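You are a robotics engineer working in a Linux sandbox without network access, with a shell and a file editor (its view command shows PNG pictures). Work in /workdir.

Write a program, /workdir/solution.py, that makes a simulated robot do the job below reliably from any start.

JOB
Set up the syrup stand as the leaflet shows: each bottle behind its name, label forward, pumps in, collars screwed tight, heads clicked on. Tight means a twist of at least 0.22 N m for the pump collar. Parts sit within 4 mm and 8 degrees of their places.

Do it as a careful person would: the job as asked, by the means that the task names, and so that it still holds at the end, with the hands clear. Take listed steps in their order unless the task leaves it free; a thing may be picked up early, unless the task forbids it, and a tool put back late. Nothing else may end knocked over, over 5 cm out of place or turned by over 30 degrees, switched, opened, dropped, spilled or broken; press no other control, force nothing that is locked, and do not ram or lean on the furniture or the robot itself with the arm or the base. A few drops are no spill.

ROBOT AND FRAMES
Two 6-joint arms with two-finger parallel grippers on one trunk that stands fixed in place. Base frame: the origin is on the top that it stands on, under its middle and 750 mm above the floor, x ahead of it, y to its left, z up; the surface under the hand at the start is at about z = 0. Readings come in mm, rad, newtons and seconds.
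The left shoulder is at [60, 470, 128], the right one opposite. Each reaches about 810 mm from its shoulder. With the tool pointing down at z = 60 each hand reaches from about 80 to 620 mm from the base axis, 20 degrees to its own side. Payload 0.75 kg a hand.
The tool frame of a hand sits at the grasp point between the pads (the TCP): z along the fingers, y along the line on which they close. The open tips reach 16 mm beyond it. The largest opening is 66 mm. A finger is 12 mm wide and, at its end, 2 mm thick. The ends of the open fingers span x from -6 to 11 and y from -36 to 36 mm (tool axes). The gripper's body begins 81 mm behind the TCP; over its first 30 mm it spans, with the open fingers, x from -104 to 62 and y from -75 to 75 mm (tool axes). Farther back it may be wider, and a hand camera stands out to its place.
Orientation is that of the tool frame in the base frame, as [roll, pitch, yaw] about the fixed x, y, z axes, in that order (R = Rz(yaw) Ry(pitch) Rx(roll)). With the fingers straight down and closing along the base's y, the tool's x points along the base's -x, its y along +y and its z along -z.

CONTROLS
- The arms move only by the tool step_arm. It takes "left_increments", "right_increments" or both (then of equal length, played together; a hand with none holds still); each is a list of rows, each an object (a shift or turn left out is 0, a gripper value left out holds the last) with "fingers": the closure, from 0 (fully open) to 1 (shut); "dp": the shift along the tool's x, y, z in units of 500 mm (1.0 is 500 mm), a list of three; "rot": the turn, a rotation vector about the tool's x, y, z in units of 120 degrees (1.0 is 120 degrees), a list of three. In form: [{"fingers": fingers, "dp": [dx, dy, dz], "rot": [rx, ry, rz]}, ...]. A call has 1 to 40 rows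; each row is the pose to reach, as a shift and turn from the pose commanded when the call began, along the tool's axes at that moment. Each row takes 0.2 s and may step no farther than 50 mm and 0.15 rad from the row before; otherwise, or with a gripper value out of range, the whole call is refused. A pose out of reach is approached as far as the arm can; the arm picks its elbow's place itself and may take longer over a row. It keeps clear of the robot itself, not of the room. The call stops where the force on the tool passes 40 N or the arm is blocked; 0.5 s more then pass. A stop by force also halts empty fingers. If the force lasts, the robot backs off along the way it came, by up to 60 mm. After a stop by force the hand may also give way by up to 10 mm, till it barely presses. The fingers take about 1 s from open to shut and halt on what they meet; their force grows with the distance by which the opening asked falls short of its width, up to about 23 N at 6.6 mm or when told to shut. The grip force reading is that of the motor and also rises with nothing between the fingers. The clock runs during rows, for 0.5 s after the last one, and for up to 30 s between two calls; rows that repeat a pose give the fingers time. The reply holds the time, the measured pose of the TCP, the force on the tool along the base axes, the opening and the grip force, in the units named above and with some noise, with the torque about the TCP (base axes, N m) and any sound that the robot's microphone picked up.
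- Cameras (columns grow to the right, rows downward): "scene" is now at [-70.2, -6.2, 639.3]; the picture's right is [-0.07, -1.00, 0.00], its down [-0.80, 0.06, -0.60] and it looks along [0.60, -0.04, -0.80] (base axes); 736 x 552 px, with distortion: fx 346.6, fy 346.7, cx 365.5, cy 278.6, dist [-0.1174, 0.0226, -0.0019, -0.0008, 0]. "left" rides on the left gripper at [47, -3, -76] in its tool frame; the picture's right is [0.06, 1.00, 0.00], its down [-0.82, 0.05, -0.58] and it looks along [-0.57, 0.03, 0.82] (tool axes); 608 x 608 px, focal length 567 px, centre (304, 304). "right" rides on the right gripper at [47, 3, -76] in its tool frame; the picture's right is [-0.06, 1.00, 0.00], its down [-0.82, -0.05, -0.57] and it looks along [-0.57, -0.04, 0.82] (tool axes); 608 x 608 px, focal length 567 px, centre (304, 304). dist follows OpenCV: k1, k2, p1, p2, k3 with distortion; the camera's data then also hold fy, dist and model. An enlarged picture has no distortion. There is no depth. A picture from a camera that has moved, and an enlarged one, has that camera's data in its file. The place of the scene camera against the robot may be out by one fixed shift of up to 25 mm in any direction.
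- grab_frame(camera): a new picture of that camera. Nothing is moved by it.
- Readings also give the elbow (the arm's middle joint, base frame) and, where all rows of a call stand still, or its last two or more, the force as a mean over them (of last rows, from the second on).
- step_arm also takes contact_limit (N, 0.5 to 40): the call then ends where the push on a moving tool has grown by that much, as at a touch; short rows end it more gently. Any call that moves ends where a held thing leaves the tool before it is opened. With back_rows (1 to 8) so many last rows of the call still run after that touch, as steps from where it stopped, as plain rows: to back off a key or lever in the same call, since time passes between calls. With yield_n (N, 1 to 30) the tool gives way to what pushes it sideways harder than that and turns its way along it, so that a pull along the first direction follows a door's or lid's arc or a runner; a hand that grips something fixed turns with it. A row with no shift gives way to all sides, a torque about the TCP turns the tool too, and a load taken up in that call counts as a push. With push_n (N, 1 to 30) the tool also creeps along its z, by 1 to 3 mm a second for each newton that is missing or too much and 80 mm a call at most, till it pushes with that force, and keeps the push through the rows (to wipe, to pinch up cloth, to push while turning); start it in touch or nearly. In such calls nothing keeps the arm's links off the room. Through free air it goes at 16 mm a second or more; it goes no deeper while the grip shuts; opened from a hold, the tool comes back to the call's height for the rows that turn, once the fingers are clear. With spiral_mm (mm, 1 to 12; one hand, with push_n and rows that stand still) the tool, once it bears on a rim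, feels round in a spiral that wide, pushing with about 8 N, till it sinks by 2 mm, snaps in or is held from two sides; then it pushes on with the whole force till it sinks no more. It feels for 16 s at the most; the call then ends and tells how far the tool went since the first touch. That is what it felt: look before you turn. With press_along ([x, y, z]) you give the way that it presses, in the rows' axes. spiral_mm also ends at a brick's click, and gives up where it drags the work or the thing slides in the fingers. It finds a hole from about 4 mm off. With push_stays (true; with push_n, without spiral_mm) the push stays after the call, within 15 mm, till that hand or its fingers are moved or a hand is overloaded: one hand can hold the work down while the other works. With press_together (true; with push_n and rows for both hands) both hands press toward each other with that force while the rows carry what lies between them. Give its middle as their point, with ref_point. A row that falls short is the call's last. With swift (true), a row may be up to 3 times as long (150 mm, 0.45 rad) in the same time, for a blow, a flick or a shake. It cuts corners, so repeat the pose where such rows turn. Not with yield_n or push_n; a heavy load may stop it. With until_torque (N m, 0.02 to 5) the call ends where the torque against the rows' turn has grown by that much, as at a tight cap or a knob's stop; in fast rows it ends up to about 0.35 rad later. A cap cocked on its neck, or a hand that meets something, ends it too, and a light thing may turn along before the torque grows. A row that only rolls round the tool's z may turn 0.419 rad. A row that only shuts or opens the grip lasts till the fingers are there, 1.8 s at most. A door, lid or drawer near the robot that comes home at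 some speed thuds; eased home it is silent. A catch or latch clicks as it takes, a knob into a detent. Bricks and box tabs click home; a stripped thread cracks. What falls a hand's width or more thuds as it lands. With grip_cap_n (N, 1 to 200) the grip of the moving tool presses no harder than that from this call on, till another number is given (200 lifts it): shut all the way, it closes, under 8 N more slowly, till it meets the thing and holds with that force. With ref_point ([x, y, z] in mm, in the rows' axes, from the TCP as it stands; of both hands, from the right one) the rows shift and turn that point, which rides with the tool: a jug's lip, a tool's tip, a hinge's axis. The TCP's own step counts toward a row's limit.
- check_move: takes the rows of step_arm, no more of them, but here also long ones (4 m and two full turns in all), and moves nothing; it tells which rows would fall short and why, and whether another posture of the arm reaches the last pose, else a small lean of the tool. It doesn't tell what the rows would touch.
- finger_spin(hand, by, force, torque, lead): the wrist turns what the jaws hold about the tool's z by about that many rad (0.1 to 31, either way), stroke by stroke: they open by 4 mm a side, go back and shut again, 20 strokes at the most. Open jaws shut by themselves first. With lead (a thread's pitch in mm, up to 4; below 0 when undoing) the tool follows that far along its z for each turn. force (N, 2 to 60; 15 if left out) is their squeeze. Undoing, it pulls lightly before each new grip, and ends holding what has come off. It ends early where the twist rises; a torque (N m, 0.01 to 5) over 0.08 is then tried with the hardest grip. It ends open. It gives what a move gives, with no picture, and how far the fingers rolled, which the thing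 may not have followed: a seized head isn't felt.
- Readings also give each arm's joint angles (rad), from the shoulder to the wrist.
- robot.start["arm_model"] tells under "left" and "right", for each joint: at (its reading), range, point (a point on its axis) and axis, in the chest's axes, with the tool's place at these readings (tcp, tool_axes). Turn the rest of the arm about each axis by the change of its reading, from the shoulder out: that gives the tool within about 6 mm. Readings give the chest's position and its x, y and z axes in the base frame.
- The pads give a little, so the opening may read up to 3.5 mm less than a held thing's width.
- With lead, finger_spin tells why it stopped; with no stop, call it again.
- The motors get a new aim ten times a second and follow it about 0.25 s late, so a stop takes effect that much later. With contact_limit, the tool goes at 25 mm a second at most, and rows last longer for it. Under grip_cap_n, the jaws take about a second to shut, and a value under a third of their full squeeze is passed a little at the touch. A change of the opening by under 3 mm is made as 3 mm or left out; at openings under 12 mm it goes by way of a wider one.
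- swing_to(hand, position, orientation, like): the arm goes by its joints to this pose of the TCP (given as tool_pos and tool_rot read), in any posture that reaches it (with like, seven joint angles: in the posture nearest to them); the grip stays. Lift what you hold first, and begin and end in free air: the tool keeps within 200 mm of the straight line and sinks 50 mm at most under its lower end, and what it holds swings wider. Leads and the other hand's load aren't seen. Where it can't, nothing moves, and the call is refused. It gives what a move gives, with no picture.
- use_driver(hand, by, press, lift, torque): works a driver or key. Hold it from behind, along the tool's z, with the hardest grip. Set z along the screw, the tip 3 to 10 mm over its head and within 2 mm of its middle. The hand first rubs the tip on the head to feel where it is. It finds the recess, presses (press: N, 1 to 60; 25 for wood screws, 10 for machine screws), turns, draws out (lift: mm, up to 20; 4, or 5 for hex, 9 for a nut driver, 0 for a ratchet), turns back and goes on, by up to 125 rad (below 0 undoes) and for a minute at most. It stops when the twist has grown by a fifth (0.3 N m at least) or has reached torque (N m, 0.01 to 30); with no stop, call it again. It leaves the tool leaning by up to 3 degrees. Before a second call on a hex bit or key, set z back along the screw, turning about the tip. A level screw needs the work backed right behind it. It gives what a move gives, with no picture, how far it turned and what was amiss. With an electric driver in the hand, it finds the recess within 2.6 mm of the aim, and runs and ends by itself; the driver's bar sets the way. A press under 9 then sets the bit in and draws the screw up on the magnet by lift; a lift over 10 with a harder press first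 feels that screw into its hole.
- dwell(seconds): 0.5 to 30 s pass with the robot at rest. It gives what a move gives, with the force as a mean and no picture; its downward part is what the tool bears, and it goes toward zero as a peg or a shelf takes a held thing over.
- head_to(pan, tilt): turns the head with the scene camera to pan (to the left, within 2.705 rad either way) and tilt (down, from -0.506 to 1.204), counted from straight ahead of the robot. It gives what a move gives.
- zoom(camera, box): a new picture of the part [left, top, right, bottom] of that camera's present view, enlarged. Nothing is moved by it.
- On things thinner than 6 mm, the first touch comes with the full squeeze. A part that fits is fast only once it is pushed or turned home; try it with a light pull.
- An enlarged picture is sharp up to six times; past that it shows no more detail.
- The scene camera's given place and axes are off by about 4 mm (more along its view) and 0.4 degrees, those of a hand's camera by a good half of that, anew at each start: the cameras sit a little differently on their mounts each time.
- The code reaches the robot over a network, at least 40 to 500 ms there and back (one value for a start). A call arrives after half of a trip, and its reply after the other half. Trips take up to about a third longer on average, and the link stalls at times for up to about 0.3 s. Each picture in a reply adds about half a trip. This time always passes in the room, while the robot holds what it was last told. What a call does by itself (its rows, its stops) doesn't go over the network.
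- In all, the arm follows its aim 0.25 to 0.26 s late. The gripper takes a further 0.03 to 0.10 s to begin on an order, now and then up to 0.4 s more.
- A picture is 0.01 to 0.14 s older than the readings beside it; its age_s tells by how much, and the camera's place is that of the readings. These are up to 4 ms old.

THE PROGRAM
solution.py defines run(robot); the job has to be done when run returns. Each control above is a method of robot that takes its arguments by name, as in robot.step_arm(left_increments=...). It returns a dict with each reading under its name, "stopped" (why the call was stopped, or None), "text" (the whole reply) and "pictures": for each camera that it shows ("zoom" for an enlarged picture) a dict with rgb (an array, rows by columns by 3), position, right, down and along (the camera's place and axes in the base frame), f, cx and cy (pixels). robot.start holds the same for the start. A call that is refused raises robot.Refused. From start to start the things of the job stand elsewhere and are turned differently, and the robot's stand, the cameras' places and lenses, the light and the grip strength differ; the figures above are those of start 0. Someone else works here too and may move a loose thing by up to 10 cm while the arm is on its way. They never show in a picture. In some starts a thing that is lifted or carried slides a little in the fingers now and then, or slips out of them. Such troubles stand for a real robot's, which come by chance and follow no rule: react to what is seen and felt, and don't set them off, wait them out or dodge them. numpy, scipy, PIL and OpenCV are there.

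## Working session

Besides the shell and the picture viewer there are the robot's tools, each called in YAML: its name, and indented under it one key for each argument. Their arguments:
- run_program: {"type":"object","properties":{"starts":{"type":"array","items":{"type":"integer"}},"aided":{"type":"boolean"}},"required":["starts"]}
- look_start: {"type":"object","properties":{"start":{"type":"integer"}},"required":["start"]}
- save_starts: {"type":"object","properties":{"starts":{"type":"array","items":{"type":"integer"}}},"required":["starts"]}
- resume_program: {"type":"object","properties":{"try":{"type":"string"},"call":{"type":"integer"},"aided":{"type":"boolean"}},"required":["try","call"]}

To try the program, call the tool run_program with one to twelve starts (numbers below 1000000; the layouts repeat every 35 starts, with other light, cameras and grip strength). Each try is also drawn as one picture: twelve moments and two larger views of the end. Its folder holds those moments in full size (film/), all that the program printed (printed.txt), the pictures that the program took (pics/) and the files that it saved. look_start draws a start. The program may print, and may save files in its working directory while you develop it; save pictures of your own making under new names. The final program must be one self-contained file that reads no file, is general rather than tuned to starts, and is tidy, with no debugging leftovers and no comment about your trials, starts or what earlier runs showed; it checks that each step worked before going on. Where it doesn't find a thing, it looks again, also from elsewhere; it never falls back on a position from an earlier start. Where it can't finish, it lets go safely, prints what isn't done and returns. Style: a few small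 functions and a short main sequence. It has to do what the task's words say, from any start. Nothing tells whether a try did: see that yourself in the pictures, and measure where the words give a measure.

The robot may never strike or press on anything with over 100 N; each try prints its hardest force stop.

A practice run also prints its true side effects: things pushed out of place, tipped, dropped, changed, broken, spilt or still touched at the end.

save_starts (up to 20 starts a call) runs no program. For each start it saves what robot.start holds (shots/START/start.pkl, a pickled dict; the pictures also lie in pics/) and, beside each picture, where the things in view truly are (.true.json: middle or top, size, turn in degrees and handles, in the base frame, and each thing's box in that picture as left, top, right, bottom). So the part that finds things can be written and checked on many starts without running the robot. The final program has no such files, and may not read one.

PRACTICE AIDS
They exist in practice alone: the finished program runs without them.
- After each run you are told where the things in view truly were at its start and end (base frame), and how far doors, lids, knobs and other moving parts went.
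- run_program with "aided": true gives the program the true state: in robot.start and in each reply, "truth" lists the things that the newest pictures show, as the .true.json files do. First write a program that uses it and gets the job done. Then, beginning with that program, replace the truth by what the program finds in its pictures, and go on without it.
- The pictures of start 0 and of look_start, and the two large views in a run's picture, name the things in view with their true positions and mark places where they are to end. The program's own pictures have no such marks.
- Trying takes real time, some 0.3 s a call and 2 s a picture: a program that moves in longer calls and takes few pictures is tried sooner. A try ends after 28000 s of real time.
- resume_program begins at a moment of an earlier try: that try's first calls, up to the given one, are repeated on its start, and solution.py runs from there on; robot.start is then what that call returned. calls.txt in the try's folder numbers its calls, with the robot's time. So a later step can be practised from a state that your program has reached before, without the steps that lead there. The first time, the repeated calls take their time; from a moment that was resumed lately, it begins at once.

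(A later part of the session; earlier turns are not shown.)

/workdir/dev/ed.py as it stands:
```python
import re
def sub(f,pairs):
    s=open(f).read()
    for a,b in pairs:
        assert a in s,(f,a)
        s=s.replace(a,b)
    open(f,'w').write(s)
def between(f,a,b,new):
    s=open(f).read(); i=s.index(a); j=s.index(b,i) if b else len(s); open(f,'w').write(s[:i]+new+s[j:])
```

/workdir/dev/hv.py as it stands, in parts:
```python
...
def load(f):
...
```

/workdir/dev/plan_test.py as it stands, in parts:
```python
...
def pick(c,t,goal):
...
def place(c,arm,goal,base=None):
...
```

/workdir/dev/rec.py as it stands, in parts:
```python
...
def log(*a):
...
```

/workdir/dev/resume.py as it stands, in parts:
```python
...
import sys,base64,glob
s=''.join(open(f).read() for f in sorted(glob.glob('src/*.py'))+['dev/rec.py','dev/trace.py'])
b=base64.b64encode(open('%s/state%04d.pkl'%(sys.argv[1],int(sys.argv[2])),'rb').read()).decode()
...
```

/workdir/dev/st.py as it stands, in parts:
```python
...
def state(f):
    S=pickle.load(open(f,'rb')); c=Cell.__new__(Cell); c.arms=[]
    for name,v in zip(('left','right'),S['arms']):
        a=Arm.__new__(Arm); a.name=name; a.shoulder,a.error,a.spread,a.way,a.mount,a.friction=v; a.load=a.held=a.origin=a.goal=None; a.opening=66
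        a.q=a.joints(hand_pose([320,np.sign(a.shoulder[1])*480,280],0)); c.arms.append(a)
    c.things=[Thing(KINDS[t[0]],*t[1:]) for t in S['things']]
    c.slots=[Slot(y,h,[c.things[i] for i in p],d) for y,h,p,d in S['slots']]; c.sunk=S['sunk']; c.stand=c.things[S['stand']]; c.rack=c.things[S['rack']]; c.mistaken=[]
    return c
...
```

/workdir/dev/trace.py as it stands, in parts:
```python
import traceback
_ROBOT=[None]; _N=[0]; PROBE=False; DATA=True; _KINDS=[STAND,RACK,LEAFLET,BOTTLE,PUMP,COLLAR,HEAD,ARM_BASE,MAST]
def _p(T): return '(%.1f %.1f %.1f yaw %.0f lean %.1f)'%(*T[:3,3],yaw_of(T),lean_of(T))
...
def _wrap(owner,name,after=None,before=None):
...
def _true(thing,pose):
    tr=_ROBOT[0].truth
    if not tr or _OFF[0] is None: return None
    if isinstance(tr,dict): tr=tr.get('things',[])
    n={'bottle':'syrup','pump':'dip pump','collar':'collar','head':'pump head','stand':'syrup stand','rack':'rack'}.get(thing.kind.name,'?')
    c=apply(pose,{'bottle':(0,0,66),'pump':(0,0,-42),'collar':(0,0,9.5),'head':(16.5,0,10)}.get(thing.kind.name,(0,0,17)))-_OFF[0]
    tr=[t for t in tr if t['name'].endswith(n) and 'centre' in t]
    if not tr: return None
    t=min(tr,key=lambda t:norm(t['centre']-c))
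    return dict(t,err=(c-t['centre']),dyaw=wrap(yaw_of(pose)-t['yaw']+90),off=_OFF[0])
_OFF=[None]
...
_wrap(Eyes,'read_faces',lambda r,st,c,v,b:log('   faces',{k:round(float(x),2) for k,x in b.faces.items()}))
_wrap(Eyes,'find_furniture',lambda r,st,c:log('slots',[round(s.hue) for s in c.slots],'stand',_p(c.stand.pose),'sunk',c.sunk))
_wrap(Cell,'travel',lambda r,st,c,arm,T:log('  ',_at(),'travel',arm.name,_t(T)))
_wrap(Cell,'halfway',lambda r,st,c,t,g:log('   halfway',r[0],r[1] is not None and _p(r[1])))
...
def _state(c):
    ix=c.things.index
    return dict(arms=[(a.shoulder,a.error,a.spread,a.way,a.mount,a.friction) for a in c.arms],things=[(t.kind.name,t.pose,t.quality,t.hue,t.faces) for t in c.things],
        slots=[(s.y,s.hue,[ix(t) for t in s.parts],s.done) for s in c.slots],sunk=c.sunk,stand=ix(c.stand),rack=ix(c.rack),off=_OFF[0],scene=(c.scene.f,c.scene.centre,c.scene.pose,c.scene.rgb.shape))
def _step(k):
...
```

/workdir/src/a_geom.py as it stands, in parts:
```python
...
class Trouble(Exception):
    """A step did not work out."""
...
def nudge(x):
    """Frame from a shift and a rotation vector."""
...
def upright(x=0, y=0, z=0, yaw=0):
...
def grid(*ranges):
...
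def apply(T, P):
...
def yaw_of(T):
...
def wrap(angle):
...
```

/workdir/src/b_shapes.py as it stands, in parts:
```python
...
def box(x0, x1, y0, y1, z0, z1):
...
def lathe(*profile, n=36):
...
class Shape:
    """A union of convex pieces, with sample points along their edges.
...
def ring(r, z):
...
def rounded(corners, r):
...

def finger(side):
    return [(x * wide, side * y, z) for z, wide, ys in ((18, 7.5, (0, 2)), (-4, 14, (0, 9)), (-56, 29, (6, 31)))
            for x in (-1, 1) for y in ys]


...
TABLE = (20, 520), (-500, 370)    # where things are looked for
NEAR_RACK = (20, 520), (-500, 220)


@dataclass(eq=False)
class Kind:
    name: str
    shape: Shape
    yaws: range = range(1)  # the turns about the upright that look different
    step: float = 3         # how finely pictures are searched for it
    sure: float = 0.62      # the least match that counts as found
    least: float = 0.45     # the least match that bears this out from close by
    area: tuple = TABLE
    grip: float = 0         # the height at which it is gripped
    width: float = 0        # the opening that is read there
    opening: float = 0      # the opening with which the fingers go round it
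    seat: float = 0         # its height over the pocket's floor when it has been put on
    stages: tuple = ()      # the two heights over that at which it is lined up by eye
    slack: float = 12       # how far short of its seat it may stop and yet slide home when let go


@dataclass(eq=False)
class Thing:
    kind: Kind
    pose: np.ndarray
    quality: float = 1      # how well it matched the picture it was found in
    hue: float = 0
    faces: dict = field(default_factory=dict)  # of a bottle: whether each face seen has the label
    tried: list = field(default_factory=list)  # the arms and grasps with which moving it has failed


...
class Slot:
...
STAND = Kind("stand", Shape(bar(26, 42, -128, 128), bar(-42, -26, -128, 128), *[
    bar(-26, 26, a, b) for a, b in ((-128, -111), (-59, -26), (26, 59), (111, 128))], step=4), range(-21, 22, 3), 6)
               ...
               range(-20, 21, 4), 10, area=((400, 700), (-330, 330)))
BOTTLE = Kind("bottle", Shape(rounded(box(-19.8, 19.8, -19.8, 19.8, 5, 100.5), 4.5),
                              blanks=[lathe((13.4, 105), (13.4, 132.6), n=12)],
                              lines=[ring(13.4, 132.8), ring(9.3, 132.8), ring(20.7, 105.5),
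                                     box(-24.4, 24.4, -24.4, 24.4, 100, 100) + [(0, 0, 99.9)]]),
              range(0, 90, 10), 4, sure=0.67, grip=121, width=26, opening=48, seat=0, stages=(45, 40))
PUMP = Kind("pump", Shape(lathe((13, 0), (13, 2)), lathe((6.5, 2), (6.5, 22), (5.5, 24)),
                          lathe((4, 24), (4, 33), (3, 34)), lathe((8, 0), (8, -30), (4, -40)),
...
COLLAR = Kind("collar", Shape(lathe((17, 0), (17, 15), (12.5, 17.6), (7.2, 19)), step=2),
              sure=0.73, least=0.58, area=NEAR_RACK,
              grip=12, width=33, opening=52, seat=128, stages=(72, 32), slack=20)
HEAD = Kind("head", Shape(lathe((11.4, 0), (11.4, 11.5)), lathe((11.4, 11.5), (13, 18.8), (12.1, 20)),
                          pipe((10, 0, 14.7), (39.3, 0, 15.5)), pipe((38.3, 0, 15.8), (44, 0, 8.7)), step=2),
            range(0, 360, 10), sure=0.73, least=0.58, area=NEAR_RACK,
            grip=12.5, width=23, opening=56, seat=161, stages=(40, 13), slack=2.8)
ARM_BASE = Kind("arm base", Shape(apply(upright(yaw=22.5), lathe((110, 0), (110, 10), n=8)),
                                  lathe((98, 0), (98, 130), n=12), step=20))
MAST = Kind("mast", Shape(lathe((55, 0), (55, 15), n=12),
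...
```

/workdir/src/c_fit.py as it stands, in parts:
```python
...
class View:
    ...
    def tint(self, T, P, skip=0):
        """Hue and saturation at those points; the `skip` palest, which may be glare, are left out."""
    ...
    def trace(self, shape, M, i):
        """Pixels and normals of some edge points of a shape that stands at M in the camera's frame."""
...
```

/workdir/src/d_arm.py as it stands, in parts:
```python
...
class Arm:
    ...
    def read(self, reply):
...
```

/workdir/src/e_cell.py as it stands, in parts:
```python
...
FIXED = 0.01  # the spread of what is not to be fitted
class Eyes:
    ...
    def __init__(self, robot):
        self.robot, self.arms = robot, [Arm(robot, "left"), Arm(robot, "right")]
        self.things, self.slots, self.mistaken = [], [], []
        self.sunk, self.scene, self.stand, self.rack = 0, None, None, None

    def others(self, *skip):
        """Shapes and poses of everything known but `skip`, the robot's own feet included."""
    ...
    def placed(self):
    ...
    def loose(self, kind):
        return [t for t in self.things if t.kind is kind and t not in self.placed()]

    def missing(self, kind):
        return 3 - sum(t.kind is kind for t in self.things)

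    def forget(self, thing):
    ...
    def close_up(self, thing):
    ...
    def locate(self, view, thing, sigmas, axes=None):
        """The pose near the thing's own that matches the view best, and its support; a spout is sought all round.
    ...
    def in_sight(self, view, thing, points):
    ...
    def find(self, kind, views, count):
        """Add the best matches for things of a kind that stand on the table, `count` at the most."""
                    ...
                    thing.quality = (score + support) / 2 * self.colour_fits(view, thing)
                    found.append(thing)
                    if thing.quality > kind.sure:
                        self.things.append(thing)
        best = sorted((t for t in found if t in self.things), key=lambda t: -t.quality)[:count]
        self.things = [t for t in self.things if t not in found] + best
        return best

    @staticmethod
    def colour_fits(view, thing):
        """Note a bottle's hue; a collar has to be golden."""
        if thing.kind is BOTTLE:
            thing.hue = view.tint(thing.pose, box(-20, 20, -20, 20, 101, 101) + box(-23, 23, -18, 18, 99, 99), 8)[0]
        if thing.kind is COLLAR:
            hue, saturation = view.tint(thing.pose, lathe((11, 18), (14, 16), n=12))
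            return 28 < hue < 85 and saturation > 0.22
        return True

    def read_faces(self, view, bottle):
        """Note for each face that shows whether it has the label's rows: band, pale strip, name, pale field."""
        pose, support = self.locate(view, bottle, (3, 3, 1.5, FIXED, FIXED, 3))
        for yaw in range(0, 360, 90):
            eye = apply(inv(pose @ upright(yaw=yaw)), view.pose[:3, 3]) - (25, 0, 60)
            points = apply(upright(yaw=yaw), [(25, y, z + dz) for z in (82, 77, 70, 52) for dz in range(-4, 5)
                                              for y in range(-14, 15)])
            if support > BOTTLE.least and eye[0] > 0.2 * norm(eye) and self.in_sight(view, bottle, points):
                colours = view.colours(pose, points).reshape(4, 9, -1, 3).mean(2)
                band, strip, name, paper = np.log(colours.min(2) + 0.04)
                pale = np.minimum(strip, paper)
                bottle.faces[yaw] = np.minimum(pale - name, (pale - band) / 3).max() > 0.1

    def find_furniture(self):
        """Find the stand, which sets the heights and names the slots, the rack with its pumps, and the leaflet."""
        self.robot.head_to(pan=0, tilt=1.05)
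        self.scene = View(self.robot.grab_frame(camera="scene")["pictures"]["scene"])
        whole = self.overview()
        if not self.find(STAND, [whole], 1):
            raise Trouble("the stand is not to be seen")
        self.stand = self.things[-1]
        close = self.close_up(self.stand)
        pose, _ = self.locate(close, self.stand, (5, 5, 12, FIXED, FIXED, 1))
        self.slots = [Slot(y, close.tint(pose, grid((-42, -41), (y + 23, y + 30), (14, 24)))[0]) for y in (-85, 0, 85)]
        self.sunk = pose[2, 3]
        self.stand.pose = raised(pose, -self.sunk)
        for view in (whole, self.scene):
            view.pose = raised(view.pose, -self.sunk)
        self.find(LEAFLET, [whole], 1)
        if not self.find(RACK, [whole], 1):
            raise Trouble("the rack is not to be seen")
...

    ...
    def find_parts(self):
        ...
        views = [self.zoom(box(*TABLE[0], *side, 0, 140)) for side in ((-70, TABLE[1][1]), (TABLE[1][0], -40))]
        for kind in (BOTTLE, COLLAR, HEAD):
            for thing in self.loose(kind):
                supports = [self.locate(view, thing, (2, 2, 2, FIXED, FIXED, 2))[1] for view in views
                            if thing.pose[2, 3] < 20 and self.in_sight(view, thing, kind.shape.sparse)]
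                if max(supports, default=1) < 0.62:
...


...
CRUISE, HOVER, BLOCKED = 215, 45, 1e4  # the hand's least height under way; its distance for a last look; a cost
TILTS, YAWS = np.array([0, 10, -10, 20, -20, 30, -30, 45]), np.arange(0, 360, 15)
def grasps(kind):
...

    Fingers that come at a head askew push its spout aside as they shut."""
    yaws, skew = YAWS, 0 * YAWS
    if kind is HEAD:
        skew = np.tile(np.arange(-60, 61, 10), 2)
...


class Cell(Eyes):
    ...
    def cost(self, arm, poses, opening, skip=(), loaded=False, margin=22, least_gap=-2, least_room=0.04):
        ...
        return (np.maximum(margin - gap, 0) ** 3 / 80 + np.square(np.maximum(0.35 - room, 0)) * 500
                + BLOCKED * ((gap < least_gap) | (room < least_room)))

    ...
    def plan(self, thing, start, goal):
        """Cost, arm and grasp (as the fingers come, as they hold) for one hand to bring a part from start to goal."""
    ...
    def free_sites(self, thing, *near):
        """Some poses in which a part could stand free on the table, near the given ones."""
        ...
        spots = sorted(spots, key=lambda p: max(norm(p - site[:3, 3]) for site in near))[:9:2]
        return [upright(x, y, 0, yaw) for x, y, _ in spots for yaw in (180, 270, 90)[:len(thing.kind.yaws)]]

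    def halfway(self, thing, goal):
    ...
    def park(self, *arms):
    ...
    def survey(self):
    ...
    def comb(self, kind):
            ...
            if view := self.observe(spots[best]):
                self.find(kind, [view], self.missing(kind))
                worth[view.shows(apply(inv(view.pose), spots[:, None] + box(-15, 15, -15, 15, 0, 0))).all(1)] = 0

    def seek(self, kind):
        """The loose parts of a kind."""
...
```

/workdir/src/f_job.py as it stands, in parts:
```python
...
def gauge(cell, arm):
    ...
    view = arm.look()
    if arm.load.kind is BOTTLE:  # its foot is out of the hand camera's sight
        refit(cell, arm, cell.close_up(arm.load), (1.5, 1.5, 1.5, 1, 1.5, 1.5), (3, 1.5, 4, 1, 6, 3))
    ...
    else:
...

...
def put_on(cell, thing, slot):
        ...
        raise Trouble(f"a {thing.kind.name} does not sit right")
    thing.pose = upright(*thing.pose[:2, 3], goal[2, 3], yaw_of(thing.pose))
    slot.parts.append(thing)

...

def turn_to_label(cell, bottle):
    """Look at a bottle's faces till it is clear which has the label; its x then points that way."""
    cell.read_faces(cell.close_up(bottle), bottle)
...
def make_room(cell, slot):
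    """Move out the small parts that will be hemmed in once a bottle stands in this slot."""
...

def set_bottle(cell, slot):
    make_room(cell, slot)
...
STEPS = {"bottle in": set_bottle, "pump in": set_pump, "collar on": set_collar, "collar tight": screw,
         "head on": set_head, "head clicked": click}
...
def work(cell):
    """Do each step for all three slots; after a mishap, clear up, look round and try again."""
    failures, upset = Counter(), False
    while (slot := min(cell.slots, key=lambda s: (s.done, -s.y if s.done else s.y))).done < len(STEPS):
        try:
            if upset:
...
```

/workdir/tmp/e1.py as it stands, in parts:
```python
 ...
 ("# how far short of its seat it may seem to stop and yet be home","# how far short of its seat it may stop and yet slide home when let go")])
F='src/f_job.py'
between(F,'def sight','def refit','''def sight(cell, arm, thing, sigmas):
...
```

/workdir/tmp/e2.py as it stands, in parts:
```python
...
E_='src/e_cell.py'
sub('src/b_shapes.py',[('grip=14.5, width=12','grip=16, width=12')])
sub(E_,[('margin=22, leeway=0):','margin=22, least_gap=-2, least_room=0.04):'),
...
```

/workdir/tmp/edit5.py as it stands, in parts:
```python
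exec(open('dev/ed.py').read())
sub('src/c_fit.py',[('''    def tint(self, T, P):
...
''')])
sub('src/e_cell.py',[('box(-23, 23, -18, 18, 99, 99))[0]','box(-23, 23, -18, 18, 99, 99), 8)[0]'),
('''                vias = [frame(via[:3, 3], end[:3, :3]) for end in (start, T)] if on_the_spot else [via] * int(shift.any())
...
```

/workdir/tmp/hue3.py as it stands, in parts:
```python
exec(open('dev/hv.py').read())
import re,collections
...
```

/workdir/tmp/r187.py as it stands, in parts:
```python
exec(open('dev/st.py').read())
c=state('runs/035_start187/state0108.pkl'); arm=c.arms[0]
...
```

View /workdir/tmp/a.png

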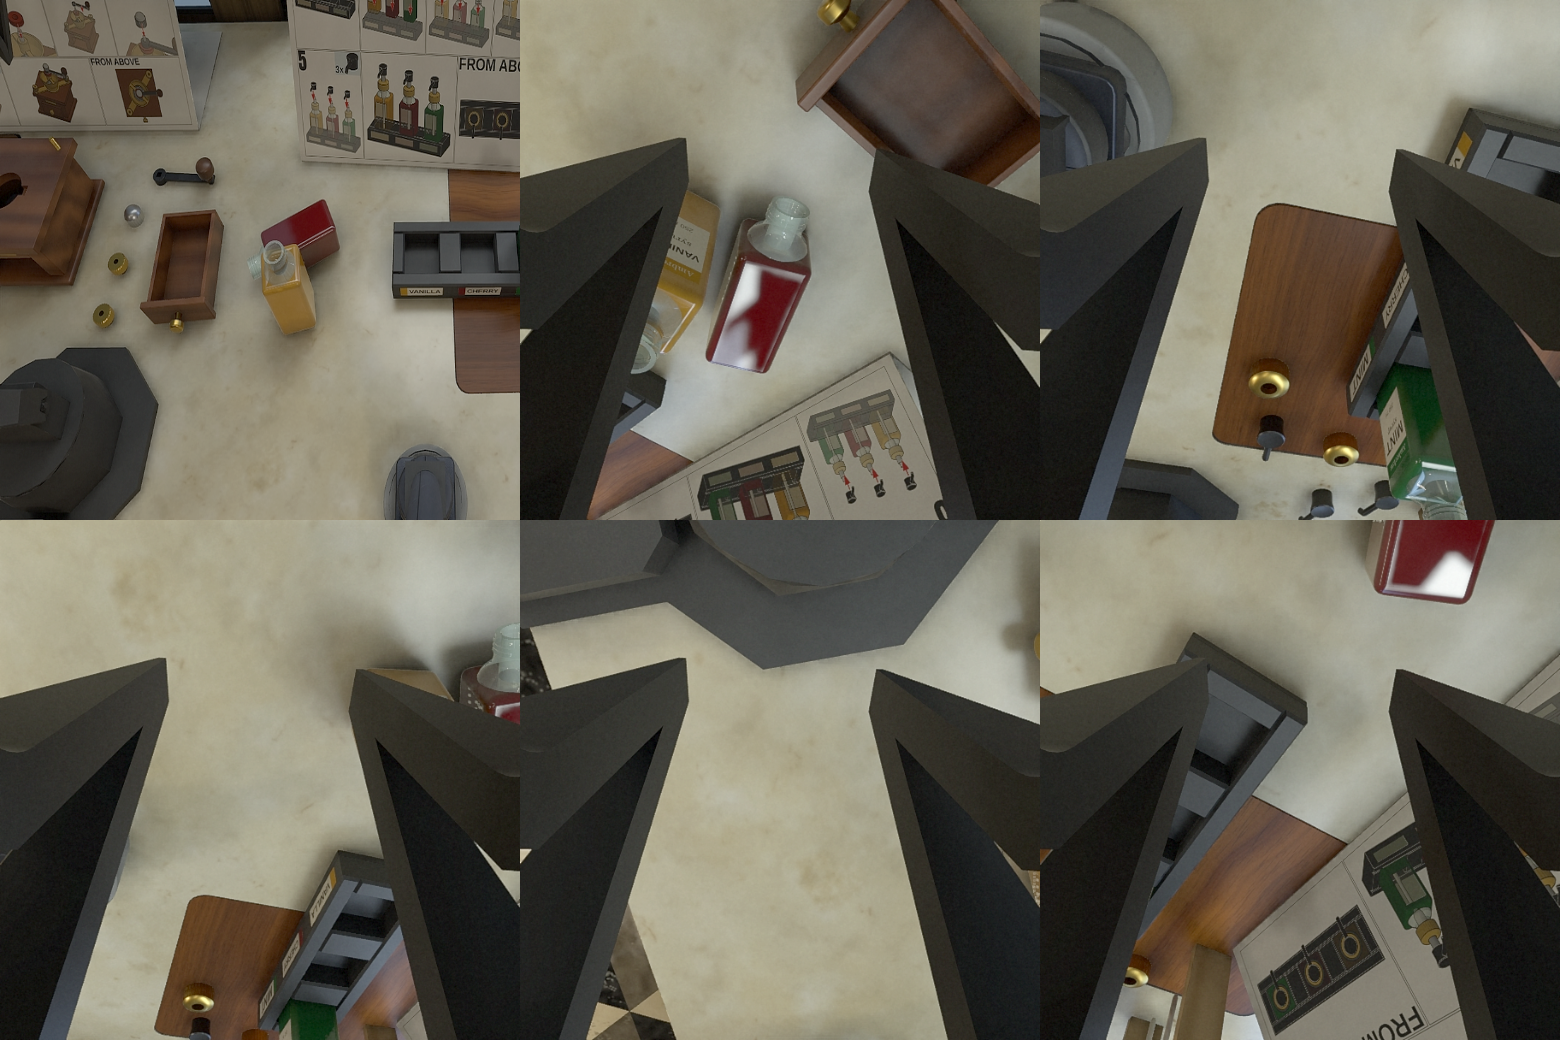

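```bash
cd /workdir; cp -r src old/src_036; cat > tmp/edit6.py <<'E'
exec(open('dev/ed.py').read())
sub('src/b_shapes.py',[
('''def finger(side):''','''def bottle(T=np.eye(4)):
    body, neck, *lines = (apply(T, points) for points in (
        rounded(box(-19.8, 19.8, -19.8, 19.8, 5, 100.5), 4.5), lathe((13.4, 105), (13.4, 132.6), n=12),
        ring(13.4, 132.8), ring(9.3, 132.8), ring(20.7, 105.5),
        box(-24.4, 24.4, -24.4, 24.4, 100, 100) + [(0, 0, 99.9)]))
    return Shape(body, blanks=[neck], lines=lines)


def finger(side):'''),
('''NEAR_RACK = (20, 520), (-500, 220)
''','''NEAR_RACK = (20, 520), (-500, 220)
TOPPLED = nudge([-70, 0, 24.4, 0, 90, 0])  # how a fallen bottle lies over the spot under its grip
'''),
('''    y: float
    hue: float
''','''    y: float
'''),
('lathe((98, 0), (98, 130), n=12)','lathe((104, 0), (104, 130), n=12)'),
])
between('src/b_shapes.py','BOTTLE = Kind(','PUMP = Kind(','''BOTTLE = Kind("bottle", bottle(), range(0, 90, 10), 4, sure=0.69, grip=121, width=26, opening=48, stages=(45, 40))
FALLEN = Kind("fallen bottle", bottle(TOPPLED), range(0, 360, 10), 4, sure=0.67,
              grip=24.4, width=48, opening=66, stages=(45, 20))
''')
sub('src/e_cell.py',[
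('''        return 3 - sum(t.kind is kind for t in self.things)
''','''        return 3 - sum(t.kind in ((BOTTLE, FALLEN) if kind in (BOTTLE, FALLEN) else (kind,)) for t in self.things)
'''),
('''        if thing.kind is BOTTLE:
            thing.hue = view.tint(thing.pose, box(-20, 20, -20, 20, 101, 101) + box(-23, 23, -18, 18, 99, 99), 8)[0]
''','''        if thing.kind in (BOTTLE, FALLEN):
            pose = thing.pose @ TOPPLED if thing.kind is FALLEN else thing.pose
            thing.hue = view.tint(pose, box(-20, 20, -20, 20, 101, 101) + box(-23, 23, -18, 18, 99, 99), 8)[0]
'''),
('''    def read_faces(self, view, bottle):''','''    def read_plate(self, view, slot):
        """The hue of a slot's name plate; not a number if that is hidden."""
        patch = grid((-42, -41), (slot.y + 23, slot.y + 30), (14, 24))
        return view.tint(self.stand.pose, patch)[0] if self.in_sight(view, self.stand, patch) else np.nan

    def read_faces(self, view, bottle):'''),
('''which sets the heights and names the slots, the rack''','''which sets the heights, the rack'''),
('''        close = self.close_up(self.stand)
        pose, _ = self.locate(close, self.stand, (5, 5, 12, FIXED, FIXED, 1))
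        self.slots = [Slot(y, close.tint(pose, grid((-42, -41), (y + 23, y + 30), (14, 24)))[0]) for y in (-85, 0, 85)]
''','''        pose, _ = self.locate(self.close_up(self.stand), self.stand, (5, 5, 12, FIXED, FIXED, 1))
'''),
('''        self.things, self.slots, self.mistaken = [], [], []
''','''        self.things, self.mistaken, self.slots = [], [], [Slot(y) for y in (-85, 0, 85)]
'''),
('''        for kind in (BOTTLE, COLLAR, HEAD):
''','''        for kind in (BOTTLE, FALLEN, COLLAR, HEAD):
'''),
('''    yaws, skew = YAWS, 0 * YAWS
''','''    yaws = np.array([0, 180]) if kind is FALLEN else YAWS
    skew = 0 * yaws
'''),
('''                + BLOCKED * ((gap < least_gap) | (room < least_room)))''','''                + BLOCKED * ((gap < least_gap) | (room < least_room) | (poses[:, 2, 2] > -0.3)))'''),
('''                self.find(kind, [view], self.missing(kind))
''','''                for sought in (BOTTLE, FALLEN) if kind is BOTTLE else (kind,):
                    self.find(sought, [view], self.missing(kind))
'''),
])
E
python3 tmp/edit6.py; cat tmp/findtest.py; cat dev/plan_test.py
```

```text
exec(open('dev/data.py').read())
for f in ('d_arm','e_cell'): exec(open(f'src/{f}.py').read())
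for s in STARTS:
    V=views(s); tr=truth(s); e=Eyes.__new__(Eyes); e.arms=[]; e.things=[]; e.slots=[]
    e.find(STAND,[V['all']],1); r=e.find(BOTTLE,[V['L'],V['R']],6)
    off=e.things[0].pose[:3,3]-tr['stand'][0][:3]
    print(s,[(round(float(t.quality),2),np.round(min(norm(t.pose[:2,3]-off[:2]-p[:2]) for p in tr['bottle']),1).item()) for t in r],flush=True)
import sys,glob
exec(open('dev/data.py').read().replace("('a_geom','b_shapes','c_fit')","('a_geom','b_shapes','c_fit','d_arm','e_cell','f_job')"))
LEAF=pickle.load(open('tmp/leaf.pkl','rb'))
class Mock:
    def __init__(s,n): s.start=pickle.load(open(f'shots/{n}/start.pkl','rb'))
def make(n):
    c=Cell(Mock(n)); tr=truth(n)
    c.stand=Thing(STAND,upright(*tr['stand'][0])); c.things=[c.stand,Thing(RACK,upright(*tr['rack'][0])),Thing(LEAFLET,LEAF.get(n%35,upright(548,0)))]
    for k in (BOTTLE,PUMP,COLLAR,HEAD): c.things+=[Thing(k,upright(*q)) for q in tr[k.name]]
    c.rack=c.things[1]; c.slots=[Slot(y,0) for y in (-85,0,85)]; return c
def go(c,arm,T):
    t0=time.time()
    try:
        path=c.route(arm,T); cost=c.cost(arm,path,arm.opening,loaded=bool(arm.load),least_gap=-99,least_room=-9).sum()
        B=hand_balls(arm.opening)
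        if arm.load: B=np.vstack([B,np.pad(apply(arm.held, arm.load.kind.shape.sparse), ((0, 0), (0, 1)))])
        g=(c.gaps(apply(path,B[:,:3]),arm.load)-B[:,3]).min(1)[path[:,2,3]>path[:,2,3].max()-0.1].min()
        r='%.0f/%d'%(cost,len(path))+(' G%.0f'%g if g<14 else '')+(' ROOM%.2f'%arm.room(path).min() if arm.room(path).min()<0.05 else '')+(' T%.0f'%(time.time()-t0) if time.time()-t0>5 else '')
    except Trouble: r='NOWAY'
    arm.q=arm.joints(T); return r
def pick(c,t,goal):
    cost,arm,G,H=c.plan(t,t.pose,goal); k=t.kind
    if cost>BLOCKED: raise Trouble('reach')
    arm.opening=k.opening
    a=go(c,arm,t.pose@G@upright(z=-HOVER)); arm.q=arm.joints(raised(t.pose@G,k.stages[0])); arm.load,arm.held,arm.opening=t,inv(H),k.width
    gap=22-(80*c.site_cost(arm,k,t.pose,G[None])[0])**(1/3)
    OUT.append('%s%.0f t%.0f g%.0f%s %s'%(arm.name[0].upper(),cost,lean_of(G@DOWN),gap,'' if np.allclose(G,H) else ' skew',a)); return arm
def place(c,arm,goal,base=None):
    t=arm.load; k=t.kind; G=inv(arm.held)
    if len(k.yaws)==1:
        turns=np.array([upright(yaw=y) for y in YAWS]); goal=goal@turns[np.argmin(c.site_cost(arm,k,goal,turns@G))]
    b=go(c,arm,raised(goal,k.stages[0])@G); t.pose=goal; arm.load=None; arm.q=arm.joints(goal@G@upright(z=-HOVER))
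    OUT.append(b+(' |' if base else ' @%s %.0f,%.0f;'%(k.name,*goal[:2,3])))
def sight(*a): pass
for n in map(int,sys.argv[1:]):
    c=make(n); t0=time.time(); print('layout',n,'stand',c.stand.pose[1,3])
    for k in (BOTTLE,PUMP,COLLAR,HEAD):
        OUT=[]
        for i,slot in (list(enumerate(c.slots)) if k is BOTTLE else list(enumerate(c.slots))[::-1]):
            try:
                if k is BOTTLE: make_room(c,slot)
                put_on(c,c.loose(k)[-1] if k is BOTTLE else easiest(c,k,slot),slot)
            except Trouble as e: OUT.append('FAIL %s |'%e)
        print('  ',k.name,' '.join(OUT),'%.0fs'%(time.time()-t0))
```

```bash
cd /workdir; cat > tmp/edit7.py <<'E'
exec(open('dev/ed.py').read())
between('src/b_shapes.py','BOTTLE = Kind(','PUMP = Kind(','''FALLEN = Kind("fallen bottle", bottle(TOPPLED), range(0, 360, 10), 4, sure=0.67,
              grip=24.4, width=48, opening=66, stages=(45, 20))
BOTTLE = Kind("bottle", bottle(), range(0, 90, 10), 4, sure=0.69,
              grip=121, width=26, opening=48, stages=(45, 40), fallen=FALLEN)
''')
sub('src/b_shapes.py',[('''slide home when let go
''','''slide home when let go
    fallen: "Kind" = None   # the same part, lying on its side
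''')])
sub('src/e_cell.py',[
('''t.kind in ((BOTTLE, FALLEN) if kind in (BOTTLE, FALLEN) else (kind,)) for t''','''t.kind in (kind, kind.fallen) for t'''),
('''if t.kind is kind and t not in self.placed()]''','''if t.kind in (kind, kind.fallen) and t not in self.placed()]'''),
('''        for kind in (BOTTLE, FALLEN, COLLAR, HEAD):
            for thing''','''        for kind in (BOTTLE, COLLAR, HEAD):
            for thing'''),
('''self.in_sight(view, thing, kind.shape.sparse)]''','''self.in_sight(view, thing, thing.kind.shape.sparse)]'''),
('''        for kind in (BOTTLE, FALLEN, COLLAR, HEAD):
            if self.missing(kind):
                self.find(kind, views, self.missing(kind))
''','''        for kind in (BOTTLE, COLLAR, HEAD):
            self.find_missing(kind, views)
'''),
('''                for sought in (BOTTLE, FALLEN) if kind is BOTTLE else (kind,):
                    self.find(sought, [view], self.missing(kind))
''','''                self.find_missing(kind, [view])
'''),
('''    @staticmethod
    def colour_fits''','''    def find_missing(self, kind, views):
        for sought in (kind, kind.fallen):
            if sought and self.missing(kind):
                self.find(sought, views, self.missing(kind))

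    @staticmethod
    def colour_fits'''),
('''        return [upright(x, y, 0, yaw) for x, y, _ in spots for yaw in (180, 270, 90)[:len(thing.kind.yaws)]]
''','''        yaws = range(0, 360, 30) if thing.kind is FALLEN else (180, 270, 90)[:len(thing.kind.yaws)]
        return [upright(x, y, 0, yaw) for x, y, _ in spots for yaw in yaws]
'''),
])
sub('src/f_job.py',[
('''    if arm.load.kind is BOTTLE:  #''','''    if arm.load.kind in (BOTTLE, FALLEN):  #'''),
('''    thing.pose = upright(*thing.pose[:2, 3], goal[2, 3], yaw_of(thing.pose))
''','''    thing.pose = goal if base is cell.stand else upright(*thing.pose[:2, 3], goal[2, 3], yaw_of(thing.pose))
'''),
('''    while (slot := min(cell.slots, key=lambda s: (s.done, -s.y if s.done else s.y))).done < len(STEPS):
''','''    turn = lambda slot: (slot.done, failures[slot, slot.done], -slot.y if slot.done else slot.y)
    while (slot := min(cell.slots, key=turn)).done < len(STEPS):
'''),
])
between('src/f_job.py','def set_bottle','    turn_to_label(cell, bottle)\n    put_on','''def choose_bottle(cell, slot):
    """The bottle whose colour goes with a slot's name plate; a hidden plate gets the one that is left over."""
    bottles, slots = cell.seek(BOTTLE), [s for s in cell.slots if not s.parts]
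    cell.park()
    view = cell.close_up(cell.stand)
    hues = np.array([cell.read_plate(view, s) for s in slots])
    if np.isnan(hues).sum() > 1 and np.isnan(hues[slots.index(slot)]):
        raise Trouble("a name plate is hidden")
    misfits = np.nan_to_num(np.abs(wrap(hues[:, None] - [bottle.hue for bottle in bottles])), nan=25)
    for i, j in zip(*linear_sum_assignment(misfits)):
        if slots[i] is slot:
            return bottles[j]
    raise Trouble("a bottle is not to be found")


def stand_up(cell, bottle):
    """Stand a fallen bottle on a free place."""
    sites = [site @ inv(TOPPLED) for site in cell.free_sites(bottle, bottle.pose)]
    site = min(sites, key=lambda site: cell.plan(bottle, bottle.pose, site)[0])
    place(cell, pick(cell, bottle, site), site)
    bottle.kind, bottle.pose = BOTTLE, site @ TOPPLED
    cell.survey()


def set_bottle(cell, slot):
    make_room(cell, slot)
    while (bottle := choose_bottle(cell, slot)).kind is FALLEN:
        stand_up(cell, bottle)
''')
sub('dev/trace.py',[('_KINDS=[STAND,','_KINDS=[FALLEN,STAND,'),("(s.y,s.hue,[ix","(s.y,0,[ix"),("log('slots',[round(s.hue) for s in c.slots],'stand'","log('stand'"),
("{'bottle':'syrup',","{'fallen bottle':'syrup','bottle':'syrup',"),("{'bottle':(0,0,66),","{'fallen bottle':(-4,0,24.4),'bottle':(0,0,66),"),
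("_wrap(Cell,'travel'","_wrap(Eyes,'read_plate',lambda r,st,c,v,s:log('   plate',s.y,r))\n_wrap(Cell,'travel'")])
sub('dev/resume.py',[('Slot(y,h,','Slot(y,')]); sub('dev/st.py',[('Slot(y,h,','Slot(y,'),('(STAND,','(FALLEN,STAND,')]); sub('dev/hv.py',[('(STAND,','(FALLEN,STAND,')]); sub('dev/plan_test.py',[('Slot(y,0)','Slot(y)')])
E
python3 tmp/edit7.py; awk 'length>120{print FILENAME": "FNR}' src/*.py; cat dev/data.py; cat runs/036_start201/pics/136_zoom.json; sed -n '105,120p' runs/036_start201/calls.txt | cut -c1-150
```

```text
import json,glob,pickle,sys,time
sys.path.insert(0,'dev')
from tools import loadpic
for f in ('a_geom','b_shapes','c_fit'): exec(open(f'src/{f}.py').read())
exec(open('dev/rec.py').read().replace("open('log.txt', 'w', buffering=1)","sys.stdout").replace("open('moves.txt', 'w', buffering=1)","None").replace("open('truth.txt', 'w', buffering=1)","None"))
def pose_of(t):
    n=t['name']; c=np.array(t['centre'],float); yaw=wrap(t['yaw']-90)
    if 'head' in n: c[:2]-=16.5*np.array([np.cos(np.radians(yaw)),np.sin(np.radians(yaw))])
    return c[0],c[1],(124 if n=='dip pump' else 0),yaw
def truth(s):
    out={}
    for t in json.load(open(f'shots/{s%35}/pics/000_scene.true.json'))['things']+json.load(open(f'shots/{s%35}/pics/000_right.true.json'))['things']+json.load(open(f'shots/{s%35}/pics/000_left.true.json'))['things']:
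        k={'dip pump':'pump','pump collar':'collar','pump head':'head'}.get(t['name'],'bottle' if t['name'].endswith(' syrup') else None)
        if k and pose_of(t) not in out.setdefault(k,[]): out[k].append(pose_of(t))
    y=np.mean([p[1] for p in out['pump']]); out['rack']=[(383,y,0,0)]; out['stand']=[(263,y+230,0,0)]
    return out
STARTS=(4,5,7,9,10,12,15,20,23,25,28,30)
def views(s):
    d=pickle.load(open(f'runs/019_start{s}/out.pkl','rb')); return {k:View(d[k]) for k in ('all','L','R')}
def peaks(rows,gap,n):
    out=[]
    while len(rows) and len(out)<n:
        b=rows[rows[:,0].argmax()]; out.append(b); rows=rows[norm(rows[:,1:3]-b[1:3],axis=1)>gap]
    return out
def spots(x0,x1,y0,y1,step): return np.mgrid[x0:x1:step,y0:y1:step,0:1].reshape(3,-1).T.astype(float)
{"position": [-80.6, -0.1, 628.6], "right": [-0.0013, -1.0, 0.0], "down": [-0.8676, 0.0011, -0.4973], "along": [0.4973, -0.0007, -0.8676], "f": 659.8, "cx": 601.8, "cy": 276.0, "age_s": 0.018}105 243.1 s step_arm
106 243.2 s grab_frame
107 243.3 s zoom
108 249.2 s step_arm
109 250.8 s step_arm
110 252.2 s step_arm
111 260.4 s step_arm
112 260.5 s zoom
113 261.2 s zoom
114 261.7 s zoom
115 261.9 s zoom
116 271.3 s step_arm
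117 271.4 s grab_frame
118 275.0 s step_arm
119 275.1 s grab_frame
120 278.8 s step_arm
```

```bash
cd /workdir; cat > tmp/x_bottles.py <<'E'

def _save(r,st,c,kind,views,count):
    if kind is FALLEN:
        for view in views:
            _N[0]+=1
            pickle.dump(dict(png=cv2.imencode('.png',view.rgb)[1],f=view.f,centre=view.centre,cam=view.pose,fingers=[T for _,T in view.fingers],blockers=[(next((k.name for k in _KINDS if k.shape is s),None),T) for s,T in c.others(*r)],truth=_ROBOT[0].truth,off=_OFF[0],found=[(t.pose,t.quality) for t in r]),open('f%03d.pkl'%_N[0],'wb'))
_wrap(Eyes,'find',_save)
for _k in list(STEPS)[1:]: del STEPS[_k]
def _go(c):
    c.survey(); work(c); c.park()
E
python3 dev/resume.py runs/036_start201 115 tmp/x_bottles.py
```

```text
(no output)
```

resume_program:
  try: "runs/036_start201"
  call: 115
  aided: true

```text
start 201: the program ran to its end; ended at 945 s after 505 calls; force stops 6, the hardest at 44 N; side effects: syrup bottle is still touched; picture: runs/037_start201/film.png
truly, at the start (base frame, mm): vanilla syrup middle [208.0, 188.0, 66.0], turned -172.0 degrees; dip pump middle [383.0, -255.0, 82.0], turned -90.0 degrees; cherry syrup middle [315.0, 155.0, 66.0], turned 130.0 degrees; dip pump middle [383.0, -310.0, 82.0], turned -90.0 degrees; mint syrup middle [119.0, 77.0, 66.0], turned -59.0 degrees; dip pump middle [383.0, -365.0, 82.0], turned -90.0 degrees; pump collar middle [152.0, -207.0, 10.0], turned -68.0 degrees; pump head middle [169.0, -292.0, 10.0], turned 3.0 degrees; pump collar middle [240.0, -291.0, 10.0], turned -70.0 degrees; pump head middle [242.0, -402.0, 10.0], turned -18.0 degrees; pump collar middle [327.0, -292.0, 10.0], turned -93.0 degrees; pump head middle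 [303.0, -369.0, 10.0], turned -21.0 degrees; mill case middle [313.0, 610.0, 53.0], turned -90.0 degrees; thumb nut middle [263.0, 470.0, 9.0], turned -90.0 degrees; domed thumb nut middle [333.0, 470.0, 10.0], turned -90.0 degrees; thumb nut middle [198.0, 470.0, 9.0], turned -90.0 degrees
truly, at the end (base frame, mm): vanilla syrup middle [263.0, 4.0, 76.0], turned -90.0 degrees; dip pump middle [383.0, -255.0, 82.0], turned -90.0 degrees; cherry syrup middle [286.0, 161.0, 79.0], turned -60.0 degrees; dip pump middle [383.0, -310.0, 82.0], turned -90.0 degrees; mint syrup middle [263.0, -164.0, 76.0], turned -91.0 degrees; dip pump middle [383.0, -365.0, 82.0], turned -90.0 degrees; pump collar middle [152.0, -207.0, 10.0], turned -68.0 degrees; pump head middle [169.0, -292.0, 10.0], turned 3.0 degrees; pump collar middle [240.0, -291.0, 10.0], turned -70.0 degrees; pump head middle [242.0, -402.0, 10.0], turned -18.0 degrees; pump collar middle [327.0, -292.0, 10.0], turned -93.0 degrees; pump head middle [303.0, -369.0, 10.0], turned -21.0 degrees; grounds drawer middle [248.0, 359.0, 21.0], turned -86.0 degrees; syrup stand middle [263.0, -80.0, 17.0], turned -90.0 degrees; syrup leaflet middle [502.0, -4.0, 133.0], turned -93.0 degrees; crank middle [391.0, 401.0, 19.0], turned -93.0 degrees
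Trying again: a fallen bottle does not go home.
Trying again: a fallen bottle does not go home.
Trying again: there is no free way for the left hand.
Trying again: there is no free way for the left hand.
Trying again: a fallen bottle does not go home.
CRASH Trouble('a fallen bottle does not go home')
```

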